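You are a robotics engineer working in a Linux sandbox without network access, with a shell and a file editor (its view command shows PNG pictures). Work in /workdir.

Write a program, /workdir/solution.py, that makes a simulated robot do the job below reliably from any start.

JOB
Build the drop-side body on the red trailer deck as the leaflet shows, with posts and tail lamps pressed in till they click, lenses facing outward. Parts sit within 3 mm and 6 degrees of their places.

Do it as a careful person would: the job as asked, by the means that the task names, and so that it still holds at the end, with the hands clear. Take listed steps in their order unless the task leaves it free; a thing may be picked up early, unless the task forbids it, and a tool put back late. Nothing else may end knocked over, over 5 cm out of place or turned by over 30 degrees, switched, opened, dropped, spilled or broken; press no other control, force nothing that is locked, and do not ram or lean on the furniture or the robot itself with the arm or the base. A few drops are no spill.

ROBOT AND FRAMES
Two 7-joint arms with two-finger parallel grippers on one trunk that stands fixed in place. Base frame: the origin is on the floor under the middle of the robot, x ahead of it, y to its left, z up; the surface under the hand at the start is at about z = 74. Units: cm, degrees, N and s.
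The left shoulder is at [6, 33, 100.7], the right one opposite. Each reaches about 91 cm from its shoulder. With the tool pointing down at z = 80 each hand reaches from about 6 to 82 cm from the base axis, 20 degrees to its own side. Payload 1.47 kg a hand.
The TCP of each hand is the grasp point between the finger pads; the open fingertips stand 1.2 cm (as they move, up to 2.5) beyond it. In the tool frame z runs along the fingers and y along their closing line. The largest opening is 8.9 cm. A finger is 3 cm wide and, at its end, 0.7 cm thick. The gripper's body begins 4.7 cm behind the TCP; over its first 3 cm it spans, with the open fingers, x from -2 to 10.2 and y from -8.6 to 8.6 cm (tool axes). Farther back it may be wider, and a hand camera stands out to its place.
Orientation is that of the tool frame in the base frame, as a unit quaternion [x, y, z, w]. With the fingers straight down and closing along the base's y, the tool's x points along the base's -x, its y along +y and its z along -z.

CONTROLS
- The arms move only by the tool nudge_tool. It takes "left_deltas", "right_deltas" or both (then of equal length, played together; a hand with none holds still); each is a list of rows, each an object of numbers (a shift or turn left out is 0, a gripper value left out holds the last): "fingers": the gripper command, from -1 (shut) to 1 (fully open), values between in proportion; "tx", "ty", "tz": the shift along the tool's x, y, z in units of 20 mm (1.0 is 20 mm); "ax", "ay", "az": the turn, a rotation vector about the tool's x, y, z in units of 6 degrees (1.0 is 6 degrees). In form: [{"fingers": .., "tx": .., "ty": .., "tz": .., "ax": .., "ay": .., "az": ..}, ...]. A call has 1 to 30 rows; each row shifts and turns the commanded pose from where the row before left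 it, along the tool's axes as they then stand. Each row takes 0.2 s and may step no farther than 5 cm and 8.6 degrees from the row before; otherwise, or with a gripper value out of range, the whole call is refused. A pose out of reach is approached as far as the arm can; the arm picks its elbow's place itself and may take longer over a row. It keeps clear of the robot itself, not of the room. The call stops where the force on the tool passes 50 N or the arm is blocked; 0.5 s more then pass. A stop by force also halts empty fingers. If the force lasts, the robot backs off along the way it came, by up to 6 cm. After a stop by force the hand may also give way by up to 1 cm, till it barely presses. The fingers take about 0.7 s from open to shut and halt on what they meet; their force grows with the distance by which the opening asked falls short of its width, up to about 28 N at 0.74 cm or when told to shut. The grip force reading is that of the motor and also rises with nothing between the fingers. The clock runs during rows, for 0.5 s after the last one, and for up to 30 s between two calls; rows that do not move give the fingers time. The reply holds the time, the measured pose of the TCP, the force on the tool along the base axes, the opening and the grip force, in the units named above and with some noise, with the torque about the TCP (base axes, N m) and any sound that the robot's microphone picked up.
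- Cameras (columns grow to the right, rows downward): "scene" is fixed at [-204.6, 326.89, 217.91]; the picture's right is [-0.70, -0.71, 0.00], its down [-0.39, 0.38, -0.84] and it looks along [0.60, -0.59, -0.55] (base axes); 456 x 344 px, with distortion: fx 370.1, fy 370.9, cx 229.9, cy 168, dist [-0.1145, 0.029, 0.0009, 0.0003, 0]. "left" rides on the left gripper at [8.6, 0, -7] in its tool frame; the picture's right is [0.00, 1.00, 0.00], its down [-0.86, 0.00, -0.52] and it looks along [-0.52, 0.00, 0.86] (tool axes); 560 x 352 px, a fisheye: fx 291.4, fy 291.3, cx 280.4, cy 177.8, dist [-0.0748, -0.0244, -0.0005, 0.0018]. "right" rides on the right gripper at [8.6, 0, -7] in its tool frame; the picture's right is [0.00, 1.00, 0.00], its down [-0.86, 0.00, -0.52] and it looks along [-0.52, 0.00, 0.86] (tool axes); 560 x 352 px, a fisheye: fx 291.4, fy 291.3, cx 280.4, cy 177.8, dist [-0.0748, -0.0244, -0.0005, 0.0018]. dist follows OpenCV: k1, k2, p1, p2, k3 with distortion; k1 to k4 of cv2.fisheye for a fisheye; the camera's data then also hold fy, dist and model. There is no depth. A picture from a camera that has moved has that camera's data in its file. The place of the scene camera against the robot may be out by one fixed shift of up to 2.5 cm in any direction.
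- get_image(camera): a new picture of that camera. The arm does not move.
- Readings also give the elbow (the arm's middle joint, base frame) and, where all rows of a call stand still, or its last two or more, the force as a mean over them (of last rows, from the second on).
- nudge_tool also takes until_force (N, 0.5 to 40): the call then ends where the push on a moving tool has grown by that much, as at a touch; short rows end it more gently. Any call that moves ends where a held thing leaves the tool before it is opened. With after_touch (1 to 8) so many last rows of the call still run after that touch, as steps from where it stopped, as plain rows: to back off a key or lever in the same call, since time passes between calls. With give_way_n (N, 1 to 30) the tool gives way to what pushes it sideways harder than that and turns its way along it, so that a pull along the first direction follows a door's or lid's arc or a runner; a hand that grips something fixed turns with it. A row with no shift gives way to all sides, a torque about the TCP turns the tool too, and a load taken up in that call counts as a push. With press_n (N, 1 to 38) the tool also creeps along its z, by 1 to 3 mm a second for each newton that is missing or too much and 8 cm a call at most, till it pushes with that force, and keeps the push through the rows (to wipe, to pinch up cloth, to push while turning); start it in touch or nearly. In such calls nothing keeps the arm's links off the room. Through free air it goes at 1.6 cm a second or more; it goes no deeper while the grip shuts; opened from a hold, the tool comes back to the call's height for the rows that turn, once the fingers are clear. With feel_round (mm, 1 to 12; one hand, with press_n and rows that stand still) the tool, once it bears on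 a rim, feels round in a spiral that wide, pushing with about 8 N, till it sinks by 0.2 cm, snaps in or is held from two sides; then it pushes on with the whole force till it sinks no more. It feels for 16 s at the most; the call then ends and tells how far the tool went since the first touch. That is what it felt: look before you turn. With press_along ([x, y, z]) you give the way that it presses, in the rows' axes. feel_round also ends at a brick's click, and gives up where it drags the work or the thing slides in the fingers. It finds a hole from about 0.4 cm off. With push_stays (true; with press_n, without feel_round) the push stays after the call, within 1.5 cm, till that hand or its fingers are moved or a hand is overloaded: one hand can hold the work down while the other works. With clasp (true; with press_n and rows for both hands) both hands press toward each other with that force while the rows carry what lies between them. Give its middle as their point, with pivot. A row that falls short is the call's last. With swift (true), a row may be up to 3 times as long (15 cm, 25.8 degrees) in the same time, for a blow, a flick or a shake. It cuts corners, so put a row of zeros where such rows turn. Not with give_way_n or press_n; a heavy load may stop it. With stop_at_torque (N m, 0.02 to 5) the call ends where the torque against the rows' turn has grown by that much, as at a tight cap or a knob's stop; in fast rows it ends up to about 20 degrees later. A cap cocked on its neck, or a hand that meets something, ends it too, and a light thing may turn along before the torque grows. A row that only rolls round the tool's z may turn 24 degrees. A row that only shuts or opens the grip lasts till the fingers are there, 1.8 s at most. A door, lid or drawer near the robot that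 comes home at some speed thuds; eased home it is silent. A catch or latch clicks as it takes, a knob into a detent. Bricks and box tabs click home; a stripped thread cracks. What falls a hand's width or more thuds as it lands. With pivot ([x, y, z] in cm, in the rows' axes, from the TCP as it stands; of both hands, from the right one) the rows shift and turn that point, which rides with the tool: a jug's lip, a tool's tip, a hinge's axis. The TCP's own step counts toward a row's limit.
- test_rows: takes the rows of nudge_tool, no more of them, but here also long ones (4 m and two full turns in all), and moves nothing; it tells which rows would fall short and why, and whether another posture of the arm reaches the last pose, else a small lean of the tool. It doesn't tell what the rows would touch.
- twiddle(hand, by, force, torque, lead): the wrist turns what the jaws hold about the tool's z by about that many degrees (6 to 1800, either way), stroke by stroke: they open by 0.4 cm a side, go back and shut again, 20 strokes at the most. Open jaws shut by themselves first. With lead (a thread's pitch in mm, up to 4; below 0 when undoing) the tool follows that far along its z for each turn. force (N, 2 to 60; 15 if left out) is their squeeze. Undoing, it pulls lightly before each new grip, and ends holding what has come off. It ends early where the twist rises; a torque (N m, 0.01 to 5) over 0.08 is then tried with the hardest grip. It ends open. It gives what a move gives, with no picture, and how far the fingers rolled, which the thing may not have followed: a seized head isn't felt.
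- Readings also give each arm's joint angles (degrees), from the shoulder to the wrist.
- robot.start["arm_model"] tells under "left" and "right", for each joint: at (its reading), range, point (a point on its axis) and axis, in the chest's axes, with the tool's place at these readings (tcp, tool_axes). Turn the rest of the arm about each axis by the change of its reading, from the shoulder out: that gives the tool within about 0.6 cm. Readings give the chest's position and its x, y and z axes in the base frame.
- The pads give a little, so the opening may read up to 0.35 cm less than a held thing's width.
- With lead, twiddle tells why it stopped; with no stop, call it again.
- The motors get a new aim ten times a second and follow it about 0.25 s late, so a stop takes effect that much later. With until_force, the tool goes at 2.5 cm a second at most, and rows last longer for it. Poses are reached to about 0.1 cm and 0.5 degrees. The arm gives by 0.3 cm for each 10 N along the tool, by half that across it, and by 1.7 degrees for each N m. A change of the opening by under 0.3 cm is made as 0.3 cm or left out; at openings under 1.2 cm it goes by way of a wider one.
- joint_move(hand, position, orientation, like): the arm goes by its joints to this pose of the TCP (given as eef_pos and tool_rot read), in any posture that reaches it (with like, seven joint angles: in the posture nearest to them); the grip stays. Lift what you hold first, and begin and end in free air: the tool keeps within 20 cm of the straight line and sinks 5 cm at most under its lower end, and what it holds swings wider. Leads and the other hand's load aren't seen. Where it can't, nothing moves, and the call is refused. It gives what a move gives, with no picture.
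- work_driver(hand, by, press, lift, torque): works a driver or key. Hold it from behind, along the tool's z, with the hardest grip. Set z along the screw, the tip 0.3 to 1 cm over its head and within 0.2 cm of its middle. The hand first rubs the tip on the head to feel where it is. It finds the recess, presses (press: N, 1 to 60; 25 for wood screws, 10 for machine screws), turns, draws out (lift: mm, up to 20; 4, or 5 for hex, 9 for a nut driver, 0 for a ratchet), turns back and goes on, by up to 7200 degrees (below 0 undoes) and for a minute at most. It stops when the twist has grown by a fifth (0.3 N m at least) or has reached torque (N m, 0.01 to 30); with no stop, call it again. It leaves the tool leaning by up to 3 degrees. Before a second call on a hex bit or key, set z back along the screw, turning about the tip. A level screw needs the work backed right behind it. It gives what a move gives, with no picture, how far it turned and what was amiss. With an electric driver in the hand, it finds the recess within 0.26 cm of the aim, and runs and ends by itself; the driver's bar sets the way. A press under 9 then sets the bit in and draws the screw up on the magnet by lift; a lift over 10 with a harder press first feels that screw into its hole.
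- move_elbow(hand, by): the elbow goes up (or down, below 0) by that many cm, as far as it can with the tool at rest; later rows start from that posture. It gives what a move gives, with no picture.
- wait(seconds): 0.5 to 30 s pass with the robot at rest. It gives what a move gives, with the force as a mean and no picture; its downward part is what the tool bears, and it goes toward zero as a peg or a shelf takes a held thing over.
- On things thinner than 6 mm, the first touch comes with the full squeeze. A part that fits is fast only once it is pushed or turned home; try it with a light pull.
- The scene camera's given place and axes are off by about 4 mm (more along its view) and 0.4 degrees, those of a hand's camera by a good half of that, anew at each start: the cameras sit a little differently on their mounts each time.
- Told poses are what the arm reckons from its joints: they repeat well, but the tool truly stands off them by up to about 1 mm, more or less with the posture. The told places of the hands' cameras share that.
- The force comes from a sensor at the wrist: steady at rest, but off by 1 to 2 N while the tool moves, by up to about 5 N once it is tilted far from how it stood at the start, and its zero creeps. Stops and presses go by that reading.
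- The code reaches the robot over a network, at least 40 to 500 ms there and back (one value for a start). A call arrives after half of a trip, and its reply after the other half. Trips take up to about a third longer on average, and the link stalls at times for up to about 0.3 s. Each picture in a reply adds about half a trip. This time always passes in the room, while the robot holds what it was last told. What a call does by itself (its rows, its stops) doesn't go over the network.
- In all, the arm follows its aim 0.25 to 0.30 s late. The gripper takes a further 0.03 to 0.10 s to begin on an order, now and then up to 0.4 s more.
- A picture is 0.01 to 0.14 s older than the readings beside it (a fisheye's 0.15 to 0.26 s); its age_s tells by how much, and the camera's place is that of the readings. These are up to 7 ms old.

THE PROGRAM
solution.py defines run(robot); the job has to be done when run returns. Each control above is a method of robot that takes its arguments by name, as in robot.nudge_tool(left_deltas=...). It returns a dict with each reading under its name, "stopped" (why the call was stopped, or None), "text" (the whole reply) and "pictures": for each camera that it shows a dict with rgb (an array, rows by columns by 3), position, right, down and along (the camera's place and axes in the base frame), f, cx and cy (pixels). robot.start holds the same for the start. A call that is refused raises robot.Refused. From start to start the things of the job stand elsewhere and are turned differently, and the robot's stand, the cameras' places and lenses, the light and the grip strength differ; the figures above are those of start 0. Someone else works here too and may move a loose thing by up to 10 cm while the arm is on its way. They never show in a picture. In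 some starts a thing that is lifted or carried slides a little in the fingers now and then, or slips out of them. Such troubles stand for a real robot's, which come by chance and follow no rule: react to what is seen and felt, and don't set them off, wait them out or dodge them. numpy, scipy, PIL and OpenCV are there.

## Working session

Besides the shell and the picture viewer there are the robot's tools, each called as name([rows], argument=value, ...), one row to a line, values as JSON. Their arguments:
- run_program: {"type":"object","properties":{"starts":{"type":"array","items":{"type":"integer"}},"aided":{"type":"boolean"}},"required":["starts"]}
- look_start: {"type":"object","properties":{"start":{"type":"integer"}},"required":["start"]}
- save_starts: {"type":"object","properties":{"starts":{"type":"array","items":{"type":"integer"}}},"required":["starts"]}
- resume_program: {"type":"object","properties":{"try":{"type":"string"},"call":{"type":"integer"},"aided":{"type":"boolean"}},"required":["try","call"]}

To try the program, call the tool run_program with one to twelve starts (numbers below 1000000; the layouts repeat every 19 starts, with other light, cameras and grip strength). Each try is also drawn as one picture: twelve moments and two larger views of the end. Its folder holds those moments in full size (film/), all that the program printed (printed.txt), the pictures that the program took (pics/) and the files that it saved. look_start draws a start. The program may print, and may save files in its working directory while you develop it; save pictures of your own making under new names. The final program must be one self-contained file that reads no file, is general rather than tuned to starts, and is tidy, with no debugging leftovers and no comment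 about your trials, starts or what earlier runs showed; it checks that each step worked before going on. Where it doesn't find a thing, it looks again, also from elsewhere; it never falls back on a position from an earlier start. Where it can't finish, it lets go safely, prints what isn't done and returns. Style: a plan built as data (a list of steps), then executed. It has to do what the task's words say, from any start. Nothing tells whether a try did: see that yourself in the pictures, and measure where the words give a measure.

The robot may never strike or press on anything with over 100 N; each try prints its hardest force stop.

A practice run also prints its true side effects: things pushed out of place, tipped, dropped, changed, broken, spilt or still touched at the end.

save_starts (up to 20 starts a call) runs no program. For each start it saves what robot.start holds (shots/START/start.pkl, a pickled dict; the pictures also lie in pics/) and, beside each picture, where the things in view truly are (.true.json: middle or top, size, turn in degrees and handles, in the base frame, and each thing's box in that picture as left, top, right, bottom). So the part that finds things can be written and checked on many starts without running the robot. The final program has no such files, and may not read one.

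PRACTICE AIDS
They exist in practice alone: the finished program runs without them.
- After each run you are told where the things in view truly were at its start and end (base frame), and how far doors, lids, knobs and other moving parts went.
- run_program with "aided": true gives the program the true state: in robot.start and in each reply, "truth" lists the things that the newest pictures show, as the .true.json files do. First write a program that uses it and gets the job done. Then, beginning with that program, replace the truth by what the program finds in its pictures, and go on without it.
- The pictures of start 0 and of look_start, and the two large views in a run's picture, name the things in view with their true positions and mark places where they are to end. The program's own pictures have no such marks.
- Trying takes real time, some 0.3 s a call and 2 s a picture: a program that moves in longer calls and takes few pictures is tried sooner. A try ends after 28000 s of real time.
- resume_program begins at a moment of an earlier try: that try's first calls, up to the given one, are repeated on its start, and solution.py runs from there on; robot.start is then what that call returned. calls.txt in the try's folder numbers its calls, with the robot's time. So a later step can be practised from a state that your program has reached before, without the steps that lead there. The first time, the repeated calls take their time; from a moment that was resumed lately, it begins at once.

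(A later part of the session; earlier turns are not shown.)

```bash
cd /workdir; sed -n '/TROUBLE the side panel slipped/,$p' runs/050_start146/log.txt | cut -c1-170 | grep  "^[A-Z]\|TROUBLE\|FOUND\|search\|resume\|fit side\|look"; cat dev/y18.py
```

```text
  TROUBLE the side panel slipped out of the fingers
== resume at 309
   #312 look l 057
   #314 look l 058
   #316 look l 059
  FOUND [68.32 32.85 77.05] up [-0.00 0.02 1.00] Thing truth None
INSPECT
   #318 look l 060
  fit side panel [-0.01 0.03 0.00 -0.05 0.00 0.00] 0.95 72
  fit side panel [0.00 0.05 -0.00 1.03 0.02 -0.09] 0.87 66
   #320 look l 061
== resume at 320
TAKE side panel left lean 1 at [68.37 32.86 74.75] real 734
   #324 look l 062
  fit side panel [-0.05 -0.05 -0.00 0.01 -0.00 -0.15] 0.52 105
SEAT side panel left lean 0 at [50.84 -10.81 78.51] real 745
  TROUBLE the side panel slipped out of the fingers
== resume at 329
   #332 look l 063
   #334 look l 064
   #336 look l 065
  search 0.69 0.66 0.33 [69.6 30.9 77.2]
   #338 look l 066
   #340 look l 067
  search 0.61 0.45 0.23 [69.7 30.9 77.4]
  FOUND [69.74 30.87 77.35] up [0.01 0.74 0.67] NoneType truth None
INSPECT
   #342 look l 068
  fit side panel [-0.02 0.03 0.00 -0.04 0.00 0.08] 0.96 74
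  fit side panel [0.00 0.06 -0.00 1.00 0.00 -0.02] 0.88 66
   #344 look l 069
== resume at 344
SWEEP side panel left lean 0 at [65.53 26.55 75.81] real 841
  TROUBLE the side panel had to be pulled into the open
== resume at 350
   #354 look l 070
   #356 look l 071
   #358 look l 072
  search 0.68 0.63 0.55 [70.2 30.6 77.9]
   #360 look l 073
   #362 look l 074
  search 0.67 0.40 0.40 [69.7 30.7 77.3]
  FOUND [69.71 30.68 77.35] up [-0.00 0.72 0.69] NoneType truth None
INSPECT
   #364 look l 075
  fit side panel [-0.02 0.02 0.00 -0.01 0.01 0.11] 0.96 74
  fit side panel [0.00 0.06 0.00 1.03 0.02 -0.06] 0.88 66
   #366 look l 076
== resume at 366
SWEEP side panel left lean 0 at [65.55 26.34 75.75] real 963
  TROUBLE the side panel had to be pulled into the open
== resume at 372
   #376 look l 077
   #378 look l 078
   #380 look l 079
  search 0.67 0.61 0.58 [70.1 30.5 78.2]
   #382 look l 080
   #384 look l 081
  search 0.68 0.40 0.40 [69.7 30.5 77.3]
  FOUND [69.66 30.52 77.26] up [-0.02 0.73 0.68] NoneType truth None
INSPECT
   #386 look l 082
  fit side panel [-0.02 0.02 0.00 -0.03 0.02 0.05] 0.96 72
  fit side panel [0.00 0.07 0.00 1.05 -0.01 0.01] 0.88 66
   #388 look l 083
== resume at 388
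SWEEP side panel left lean 0 at [67.97 27.47 75.70] real 1081
  TROUBLE the side panel had to be pulled into the open
== resume at 394
   #397 look l 084
   #399 look l 085
   #401 look l 086
  search 0.65 0.55 0.32 [70.3 29.9 76.9]
   #403 look l 087
   #405 look l 088
  search 0.60 0.40 0.34 [69.9 30.  77. ]
  FOUND [69.85 29.97 77.04] up [-0.09 0.75 0.66] NoneType truth None
INSPECT
   #407 look l 089
  fit side panel [-0.03 0.02 0.01 -0.03 -0.02 -0.04] 0.96 72
  fit side panel [0.00 0.07 0.00 1.12 0.01 -0.06] 0.88 65
   #409 look l 090
== resume at 409
SWEEP side panel left lean 0 at [67.35 26.90 75.53] real 1189
  TROUBLE the side panel had to be pulled into the open
== resume at 415
   #418 look l 091
   #420 look l 092
   #422 look l 093
  search 0.65 0.60 0.30 [70.4 29.9 77.5]
   #424 look l 094
   #426 look l 095
  search 0.38 0.38 0.35 [70.1 29.8 75. ]
  FOUND [70.10 29.84 75.03] up [0.01 0.98 0.20] NoneType truth None
INSPECT
   #428 look l 096
  fit side panel [-0.02 0.02 0.00 -0.03 0.01 0.10] 0.96 72
  fit side panel [0.00 0.08 0.00 1.05 0.01 -0.03] 0.88 66
   #430 look l 097
== resume at 430
TAKE side panel left lean 0 at [71.23 32.85 74.69] real 1260
   #434 look l 098
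  fit side panel [-0.12 -0.02 -0.00 0.07 -0.00 0.28] 0.44 43
  TROUBLE the fingers missed the side panel
== resume at 438
TAKE side panel left lean 0 at [71.54 32.77 74.69] real 1273
   #442 look l 099
  fit side panel [0.09 0.02 -0.00 -0.01 0.01 -0.13] 0.89 39
  TROUBLE the fingers missed the side panel
== resume at 445
TAKE side panel left lean 0 at [71.82 32.74 74.65] real 1283
   #449 look l 100
  fit side panel [-0.09 -0.01 -0.00 0.02 -0.01 0.31] 0.43 57
  TROUBLE the fingers missed the side panel
== resume at 453
TAKE side panel left lean 15 at [71.80 32.77 74.68] real 1298
   #457 look l 101
  fit side panel [0.02 -0.02 -0.00 0.02 0.00 -0.94] 0.39 46
  TROUBLE the side panel was not in its place
== resume at 457
   #461 look l 102
   #463 look l 103
   #465 look l 104
  search 0.67 0.54 0.50 [72.4 32.1 79.2]
   #467 look l 105
   #469 look l 106
  search 0.46 0.38 0.38 [71.4 32.3 79.2]
   #471 look l 107
  FOUND [71.40 32.31 79.16] up [0.24 -0.42 0.87] NoneType truth None
INSPECT
   #473 look l 108
  fit side panel [-0.03 0.02 0.00 -0.04 -0.01 -0.01] 0.96 72
  fit side panel [-0.00 0.06 -0.00 1.12 0.02 -0.04] 0.88 66
   #475 look l 109
== resume at 475
TAKE side panel left lean 61 at [70.41 31.81 77.15] real 1358
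   #479 look l 110
  fit side panel [-0.05 -0.16 -0.00 0.00 -0.00 -0.11] 0.15 75
  TROUBLE the side panel was not where it had been
== resume at 479
   #483 look l 111
   #485 look l 112
   #487 look l 113
  search 0.68 0.14 0.08 [70.2 29.9 77.1]
   #489 look l 114
   #491 look l 115
  search 0.04 0.02 0.01 [71.4 27.3 74.9]
  FOUND [70.19 29.93 77.12] up [-0.11 0.74 0.66] NoneType truth None
INSPECT
   #493 look l 116
  fit side panel [-0.01 0.01 0.00 -0.03 -0.01 0.07] 0.95 72
  fit side panel [0.01 0.08 0.00 1.10 0.01 -0.05] 0.88 66
   #495 look l 117
== resume at 495
SWEEP side panel left lean 0 at [66.36 27.60 75.60] real 1432
  TROUBLE the side panel had to be pulled into the open
END real 1454 cpu 372 mem 339
from lib2 import *
KINDS={k.name:k for k in (DECK,COMB,POST_BLOCK,BOW_RACK,POLE_REST,LEAFLET,TOOLBOX,LAMP,EXTINGUISHER,LAMP_BLOCK,POST,BOW,POLE,SIDE_PANEL,TAILGATE,HEADBOARD)}
# y18.py run zoom cols id:kind ...
run=glob.glob('/workdir/runs/'+sys.argv[1]+'*')[0]; ims=[]
for a in sys.argv[4:]:
    i,*ks=a.split(':'); v=ldv(f'{run}/v_{int(i):03d}.pkl'); marks=[]
    for k in ks:
        T=min([(T,n) for n,T,p in v.things if k in n],key=lambda e:np.linalg.norm(carry(e[0],KINDS[e[1]].shape.centre)-v.tool[:3,3])+(50 if e[1]!=k and any(n==k for n,_,_ in v.things) else 0))
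        o=Solids.join([TABLE,v.fingers]+[KINDS[n].shape.solids.at(t) for n,t,p in v.things if t is not T[0]]); marks+=edge_marks(v,KINDS[T[1]].shape,T[0],o)
    ims.append(show(v,(40,0,520,352),float(sys.argv[2]),marks=marks))
tile(ims,int(sys.argv[3]))
```

```bash
cd /workdir/dev; python y18.py 050_start144 1 3 021 022 023 024 025 027 028 029 030; cp ../v/a.png ../v/b.png; python y18.py 050_start146 1.3 3 064 066 067 088 095 115; cat ../src/65_scout.py
```

```text
# ---------------------------------------------------------------- looking

FROM_ABOVE = ((0, 31), (90, 25), (-90, 25), (-150, 10))  # bearings from the shoulder's side, and leans
ASLANT = ((0, 5), (80, 10))
RESTING = (0.5, 0.5, 0.03, 0.05, 0.05, 3.0)  # the freedoms of a thing on the table
SINKING = (0.06, 0.02, 0.25, 0.2, 1.5, 0.2)  # and those of a part between the fingers
SEATED = (0.15, 0.15, 0.1, 1.0, 1.0, 1.5)  # those of a fitted part
SLIDING = (0.45, 0.05, 0.45, 0.5, 4.0, 0.5)
SURE, LIKELY, FAINT = 0.3, 0.19, 0.04  # merits of a sighting
SHADED = 0.15  # how poorly a panel's flank may agree with its colour: in the shade it takes on the table's tint


def gaze(arm, point, span, bearing, lean):
    """The tool's pose from which its camera looks at the point from so far away."""
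    tool = turn(z=bearing) @ turn(y=lean) @ DOWN
    camera = tool @ arm.mount
    return moved(tool, np.asarray(point) - span * camera[:3, 2] - camera[:3, 3])


def square(centre, half):
    """An area of the table around a point."""
    return centre[:2] + [(-half, -half), (half, half)]


class Scout:
    """Keeps the bench true to what the cameras show."""

    def __init__(self, bench, pilot):
        self.bench, self.pilot, self.clutter = bench, pilot, None

    def glance(self, arm, tool):
        """A view from this pose, in which the hand's load counts as part of the fingers."""
        if arm.partner.load is None:
            self.pilot.park(arm.partner)
        if arm.load is None and arm.opening < WIDE_OPEN - 0.5:
            if hand_body(WIDE_OPEN).at(arm.T).touches(self.pilot.room_for(arm), 1.0):
                self.pilot.travel(arm, tool)
            arm.set_fingers(WIDE_OPEN)
        self.pilot.travel(arm, tool)
        view = arm.look()
        if arm.load is not None:
            view.fingers = Solids.join([view.fingers, arm.load.kind.shape.solids.at(arm.load.T)])
        return view

    def look_around(self, arm, point, span, angles=FROM_ABOVE):
        """Views of a point from several sides, each from as near as the hand can get."""
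        inward = (arm.kinematics.shoulder - point) * (1, 1, 0)
        body, views = Body.join([arm.body, hand_body(WIDE_OPEN)]), []
        for bearing, lean in angles:
            bearing += np.degrees(np.arctan2(inward[1], inward[0]))
            retreats = sorted(itertools.product(range(0, 31, 3), (0, 6, 12), (0, 5, 10, 16)), key=sum)
            tools = [gaze(arm, point + pull * unit(inward) + (0, aside, 0), span + back, bearing, lean)
                     for pull, aside, back in retreats]
            room = self.bench.room(without=[arm.load])
            free = (tool for tool, strain in zip(tools, arm.kinematics.solve(tools)[1])
                    if strain < 15 and not body.at(tool).touches(room, 4.0))
            with suppress(Trouble):
                views += [self.glance(arm, tool) for tool in itertools.islice(free, 1)]
        return views

    def side_view(self, arm, part):
        """A view down on a long part and across it, which shows both of its ends."""
        inward = arm.kinematics.shoulder - part.centre
        bearing = (heading(part.T) - np.degrees(np.arctan2(inward[1], inward[0]))) % 180 - 90
        for lean in (31, 10):
            for view in self.look_around(arm, part.centre, 25, [(bearing, lean)]):
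                return view
        raise Trouble("there is no view of the %s" % part.kind.name)

    def flank_view(self, arm, part):
        """A slanting view of either flank of a long part."""
        options = sorted(itertools.product((0, 5, 11), (0, -20, 20, -40, 40), (-20, -5, -35), (90, -90)),
                         key=lambda option: option[0] + abs(option[1]) / 5 + abs(option[2] + 20) / 5)
        tools = [gaze(arm, part.centre, 25 + back, heading(part.T) + side + askew, lean)
                 for back, askew, lean, side in options]
        room, body = Body.join([self.pilot.room_for(arm), TRUNK]), hand_body(WIDE_OPEN)
        free = (tool for tool, strain in zip(tools, arm.kinematics.solve(tools)[1])
                if strain < 15 and not body.at(tool).touches(room, 3.0))
        for tool in itertools.islice(free, 4):
            with suppress(Trouble):
                return self.glance(arm, tool)
        raise Trouble("there is no view of the %s" % part.kind.name)

    def checking_view(self, arm, part):
        """A view of a part that the hand has just let go of.  The pole's ends and a panel's foot show from the side."""
        with suppress(Trouble):
            if part.kind is POLE:
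                return self.side_view(arm, part)
            if part.kind.is_panel:
                return self.flank_view(arm, part)
        return arm.look()

    def overview(self, span=44):
        """Views that cover the whole work area."""
        views = []
        for arm in self.bench.arms:
            for x, y, lean in ((66, 36, 22), (58, 8, 31)):
                with suppress(Trouble):
                    views.append(self.glance(arm, gaze(arm, (x, y * arm.side, TABLE_Z), span, 180, lean)))
        return views

    def locate(self, sightings, shape, views, area, sure, likely):
        """The best sighting's pose, or None.  Unless it is sure, it gets closer looks, which join the views."""
        doubted = []
        for fit in sightings(views, area) if views else []:
            centre = carry(fit.T, shape.centre)
            if fit.merit > sure:
                return fit.T
            if fit.merit > FAINT and len(doubted) < 3 and all(np.linalg.norm(centre - place) > 5 for place in doubted):
                doubted.append(centre)
                views += self.look_around(self.scout_for(centre), centre, 23, ASLANT)
                closer = sightings(best_views(views, centre, 4), square(centre, 8 + 1.5 * shape.radius))
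                again = verify(shape, fit.T, SEATED, views, self.bench.scenery(), (5, 3, 2))
                fit = max([again.doubted(0.8)] + closer, key=lambda fit: fit.merit)
                if fit.merit > likely:
                    return fit.T
        return None

    def discover(self, kind, views):
        """Adds a thing of this kind to the bench; the list of views grows if it takes more looks."""
        def sightings(views, area):
            return search(ColourMap(views, self.bench.solids(), area), shape, rests, kind.colours)

        shape = Shape.group([(kind.shape, np.eye(4))] + [(part.shape, T) for part, T in kind.load])
        for rests, span in ((kind.lying(TABLE_Z)[:1], 38), (kind.lying(TABLE_Z), 50), (kind.lying(TABLE_Z), None)):
            T = self.locate(sightings, shape, views, WORK_AREA, SURE, LIKELY)
            if T is not None:
                return self.bench.add(kind, level(T, rests))
            views += self.overview(span) if span else []
        raise Impasse("the %s is nowhere to be seen" % kind.name)

    def survey(self, pictures):
        """Finds the deck, calibrates the cameras on it, and then finds everything else."""
        bench = self.bench
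        views = [View(arm.hand, pictures[arm.hand], arm.T, arm.mount, arm.balance) for arm in bench.arms]
        views += self.overview()
        deck = bench.deck = self.discover(DECK, views)
        close = [view for arm in bench.arms[::-1] for view in self.look_around(arm, deck.T[:3, 3], 29)]
        others = Solids.join([TABLE, DECK.shape.solids.subset(slice(3)).at(deck.T)])
        freedom = (0.3, 0.3, 0.03, 0.1, 0.1, 0.5)
        right_way_round = max((deck.T @ side for side in BOTH_SIDES),
                              key=lambda T: verify(LEDGES, T, freedom, views + close, others, (5, 3, 2)).support)
        T, mounts = calibrate(right_way_round, close)
        deck.put(T, None)
        for viewer in views + bench.arms:
            viewer.mount = mounts.get(viewer.hand, viewer.mount)
        views += close
        for kind in (COMB, POST_BLOCK, BOW_RACK, POLE_REST):
            self.discover(kind, views)
        bench.add(LEAFLET, find_leaflet(views, bench.solids()).T)
        bench.right_end = table_end(views, bench.solids())
        bench.clutter = Clutter(views, bench.solids(), bench.right_end).pieces()
        for kind in (TOOLBOX, LAMP, LAMP, EXTINGUISHER, LAMP_BLOCK):
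            self.discover(kind, views)
        self.clutter = Clutter(views, bench.solids(), bench.right_end)
        bench.clutter = self.clutter.pieces()

    def scout_for(self, point):
        """The arm that is to look at a point: the one that is busy anyway, else the nearer one."""
        return min(self.bench.arms, key=lambda arm: (arm.load is None, np.linalg.norm(arm.kinematics.shoulder - point)))

    def find_again(self, thing):
        """Searches for a thing that has been moved or dropped: first nearby, then all over the table."""
        def sightings(views, area):
            colour_map = ColourMap(views, known, area)
            return search(colour_map, shape, rests, kind.colours, tumbled=kind.entry > 0, socket=socket)

        bench, kind, shape = self.bench, thing.kind, self.bench.shape_of(thing)
        known = bench.scenery(without=bench.family(thing) + bench.loads)
        centre = np.r_[thing.centre[:2], TABLE_Z + 2]
        views = self.look_around(self.scout_for(centre), centre, 32, FROM_ABOVE[:3])
        socket = thing.socket and thing.socket[0].T @ thing.socket[1]
        if thing.socket:
            fit = verify(shape, socket, (0.3, 0.3, 0.3, 2, 2, 3), views, known, (5, 3, 2))
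            taken = any(other.kind is kind and distance(other.T, fit.T) < 1 for other in bench.others([thing]))
            if not taken and fit.merit > LIKELY and fit.good(0.45 if kind is POLE else 0.6):
                return thing.put(fit.T, thing.socket[0])
        rests = [rest for height in (bench.floors(centre) if kind.entry else [TABLE_Z]) for rest in kind.lying(height)]
        nearby = square(centre, 16 + shape.radius)
        for area, span, likely in ((nearby, 44, SURE), (WORK_AREA, 36, SURE), (WORK_AREA, None, LIKELY)):
            T = self.locate(sightings, shape, views, area, np.inf if kind.entry else SURE, likely)
            if T is not None:
                if distance(T, thing.T) < 0.5:
                    thing.clarity *= 0.7
                flat = level(T, rests)
                leans = kind.entry and shape.offset(flat, T) > 0.3
                return self.note_place(thing, T if leans else flat, views)
            views += self.overview(span) if span else []
        raise Impasse("the %s is nowhere to be seen" % kind.name)

    def note_place(self, thing, T, views):
        """Puts a thing where it was found, and learns what room it has.  A standing panel is seen from the side."""
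        if thing.kind.marks:
            T = max((T, T @ UPSIDE_DOWN), key=lambda T: T[:3, 2] @ thing.T[:3, 2])
        thing.put(T, None)
        for view in views:
            self.clutter.carve(view, self.bench.solids())
        self.bench.clutter = self.clutter.pieces()
        views = best_views(views, thing.centre, 4)
        if thing.kind.marks and abs(T[2, 1]) < 0.7:
            with suppress(Trouble):
                views.append(self.flank_view(self.scout_for(thing.centre), thing))
        self.turn_upright(thing, views)

    def turn_upright(self, thing, views):
        """A loose panel's outline does not tell its top from its foot; its markings do."""
        if thing.kind.marks and uprightness(thing.kind, thing.T, [self.sight(view, thing) for view in views]) < -0.02:
            thing.put(thing.T @ UPSIDE_DOWN, thing.parent)

    def sight(self, view, thing):
        """A view with all that it shows besides this thing and what that bears."""
        partner = next(arm for arm in self.bench.arms if arm.hand != view.hand)
        return view, Solids.join([self.bench.solids(without=self.bench.family(thing)), view.fingers, partner.solids])

    def refit(self, view, thing, freedom, pivot, reaches=(6, 3, 2), offset=np.eye(4)):
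        """The fit, in one view, of a thing with all that it bears."""
        shape, sight = self.bench.shape_of(thing), self.sight(view, thing)
        fit = fit_shape(shape, thing.T @ pivot @ offset @ inverse(pivot), freedom, [sight], reaches, pivot)
        if thing.kind is POLE:  # only its caps tell where it lies lengthwise, and its gleaming outline is faint
            for _ in range(2):
                along = cap_offset(fit.T, *sight)
                if abs(along) > 0.45:
                    fit = fit_shape(shape, fit.T @ shift(along), freedom, [sight], reaches, pivot)
            fit.support *= 1.35
        return fit

    def is_there(self, view, part, fit, support, tint=0.5):
        """Whether the view shows both the edges and the colours of a part where a fit has it."""
        tint = SHADED if part.kind.is_panel else tint
        return fit.good(support) and colour_agreement(part.kind.shape, fit.T, [self.sight(view, part)])[0] > tint

    def confirm(self, view, thing, point):
        """Corrects the pose of a thing on the table around a point of it.  If it is gone, calls the move off."""
        fit = self.refit(view, thing, RESTING, inverse(thing.T) @ pose(point), (12, 6, 3, 2))
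        if thing.kind.entry and thing.kind is not POLE:
            known = Solids.join([self.bench.solids(without=[thing]), view.fingers])
            rest = shift(*-thing.T[:2, 3]) @ thing.T
            colour_map = ColourMap([view], known, square(point, 5))
            rivals = search(colour_map, thing.kind.shape, [(rest, 360)], thing.kind.colours, 4)
            rivals = [rival for rival in rivals if rival.support > fit.support + 0.03 and rival.good()]
            fit = max([fit] + rivals, key=lambda fit: fit.support)
        if not fit.good(thing.clarity):
            thing.lose()
            raise Trouble("the %s was not where it had been" % thing.kind.name)
        before = thing.T
        thing.put(thing.kind.twin_near(fit.T, before), thing.parent)
        self.turn_upright(thing, [view])
        if thing.kind.shape.offset(thing.T, before) > 1.0:
            raise Trouble("the %s lies otherwise than it seemed" % thing.kind.name)

    def confirm_part(self, view, part):
        """The same for a part wherever it is: loose, in a holder, on the deck or in the other hand."""
        if part.parent is None:
            return self.confirm(view, part, part.centre)
        if isinstance(part.parent, Thing):
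            self.confirm(view, part.parent, part.centre)
        elif not self.refit(view, part, (0.3, 0.15, 0.05, 0.5, 0.5, 2), pose(part.kind.shape.centre)).good(0.5):
            self.refit_load(view, part.parent)
        freedom = (0.02 if part.kind is POLE else 0.3, 0.15, 0.05, 0.5, 0.5, 2)
        fit = self.refit(view, part, freedom, pose(part.kind.shape.centre))
        if fit.good(0.4):
            part.put(fit.T, part.parent)
        elif isinstance(part.parent, Thing):
            part.lose()
            raise Trouble("the %s was not in its place" % part.kind.name)

    def refit_load(self, view, arm, in_doubt=False):
        """Corrects the pose of a part that has sunk or swung between the fingers; True if it may have moved."""
        def sunk_fits(drops, swings):
            return [self.refit(view, part, SINKING, pinch @ turn(y=slope), offset=shift(z=drop) @ turn(y=swing))
                    for slope in slopes for drop in drops for swing in swings]

        def slip_of(fit):
            return six_of(inverse(part.T @ pinch) @ fit.T @ pinch)

        def worth(fit):
            return fit.support - 0.3 * np.linalg.norm(slip_of(fit)[:3]) - 0.008 * abs(slip_of(fit)[4])

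        part, pinch = arm.load, arm.load.kind.pinch(arm.grip)
        slopes = {max(-20, round(np.degrees(np.arctan2(-T[2, 0], -T[2, 2])), -1)) for T in (arm.T, arm.took_at)}
        fits = [fit for fit in sunk_fits((0, 0.35, 0.7, 1.1), [0]) if fit.good(0.4)]
        if not part.kind.is_long and (in_doubt or not any(fit.good(0.62) for fit in fits)):
            swung = sunk_fits((0, 0.7), (-27, -21, -15, -10, -5, 5, 10, 15, 21, 27))
            fits += [fit for fit in swung if self.is_there(view, part, fit, 0.5 if in_doubt else 0.7)]
        if not fits:
            return True
        slip = slip_of(max(fits, key=worth))
        slid = np.linalg.norm(slip[:3]) > 0.25 or abs(slip[4]) > 2.5
        part.put(part.T @ pinch @ twist(slip if slid else 0.3 * slip) @ inverse(pinch), arm)
        return slid or not any(fit.good(0.5) for fit in fits)

    def confirm_load(self, view, arm, in_doubt=False):
        """Checks how a part sits in the hand.  A long one is seen only edge on: in doubt, the other hand looks."""
        if (self.refit_load(view, arm, in_doubt) or in_doubt) and arm.load.kind.is_long:
            self.confirm_from_side(arm)

    def confirm_from_side(self, arm):
        """Corrects the pose of a held part by a view of the other hand, which the deck ties to this one's."""
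        part, deck = arm.load, self.bench.deck
        with suppress(Trouble):
            view = self.flank_view(arm.partner, part)
            seen = self.refit(view, deck, (0.3, 0.3, 0.2, 0.2, 0.2, 1), inverse(deck.T) @ pose(part.centre))
            if seen.good(0.45, 60):
                view.tool = deck.T @ inverse(seen.T) @ view.tool
            fit = self.refit(view, part, SLIDING, arm.grip.tool, (12, 8, 5, 3, 2))
            if not fit.good(0.6):
                swings = np.arange(-35, 36, 55 / part.kind.shape.radius)
                swung = [self.refit(view, part, SLIDING, arm.grip.tool, (9, 5, 3, 2), shift(x, 0, z) @ turn(y=swing))
                         for x in (-1, 0, 1) for z in (-2.4, -1.6, -0.8, 0, 0.8) for swing in swings]
                better = [other for other in swung if self.is_there(view, part, other, fit.support + 0.05)]
                fit = max([fit] + better, key=lambda fit: fit.support)
            if self.is_there(view, part, fit, 0.45):
                part.put(fit.T, arm)
        self.pilot.park(arm.partner)
        if part.lost:
            raise Trouble("the %s slipped out of the fingers" % part.kind.name)

    def misfit(self, view, part):
        """How far a part is off the pose that it should have, in cm and degrees.  Corrects that pose."""
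        self.confirm(view, part.parent or part, part.centre)
        should, pivot = part.T, pose(part.kind.shape.centre)
        if part.kind is POLE:
            fit = self.refit(view, part, (0.8, 0.3, 0.1, 1.5, 1.5, 2), pivot, (10, 6, 3, 2))
        else:
            fit = self.refit(view, part, (0.1, 0.25, 0.2, 1.5, 1.5, 2), pivot)
        if not self.is_there(view, part, fit, 0.45):
            part.lose()
            raise Trouble("the %s is not in its place" % part.kind.name)
        part.put(fit.T, part.parent)
        off = (inverse(should @ pivot) @ fit.T @ pivot)[:3, 3]
        return np.linalg.norm(off * (1, 0.3, 0.3) if part.kind is POLE else off), angle_between(fit.T, should)

    def sightings_on_seat(self, part, views):
        """Fits of a part on its seat, view by view: first in the given views, then in new ones, which join them."""
        def closer_views():
            for angles in FROM_ABOVE:
                for view in self.look_around(self.scout_for(part.centre), part.centre, 27, [angles]):
                    self.confirm(view, self.bench.deck, part.centre)
                    views.append(view)
                    yield view

        for view in itertools.chain(best_views(views, part.centre, 3), closer_views()):
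            yield view, self.refit(view, part, SEATED, pose(part.kind.shape.centre), (4, 3, 2))

    def inspect(self):
        """Looks the trailer over.  A part that is not clicked in counts as lost if no view shows it on its seat."""
        views = []
        for part in [thing for thing in self.bench.things if thing.seat is not None and not thing.kind.clicks]:
            in_sight = False
            for view, fit in self.sightings_on_seat(part, views):
                in_sight |= fit.good(0.0)
                if self.is_there(view, part, fit, 0.5, 0.25):
                    break
            else:
                if in_sight:
                    print("The %s has come loose." % part.kind.name)
                    part.lose()
```

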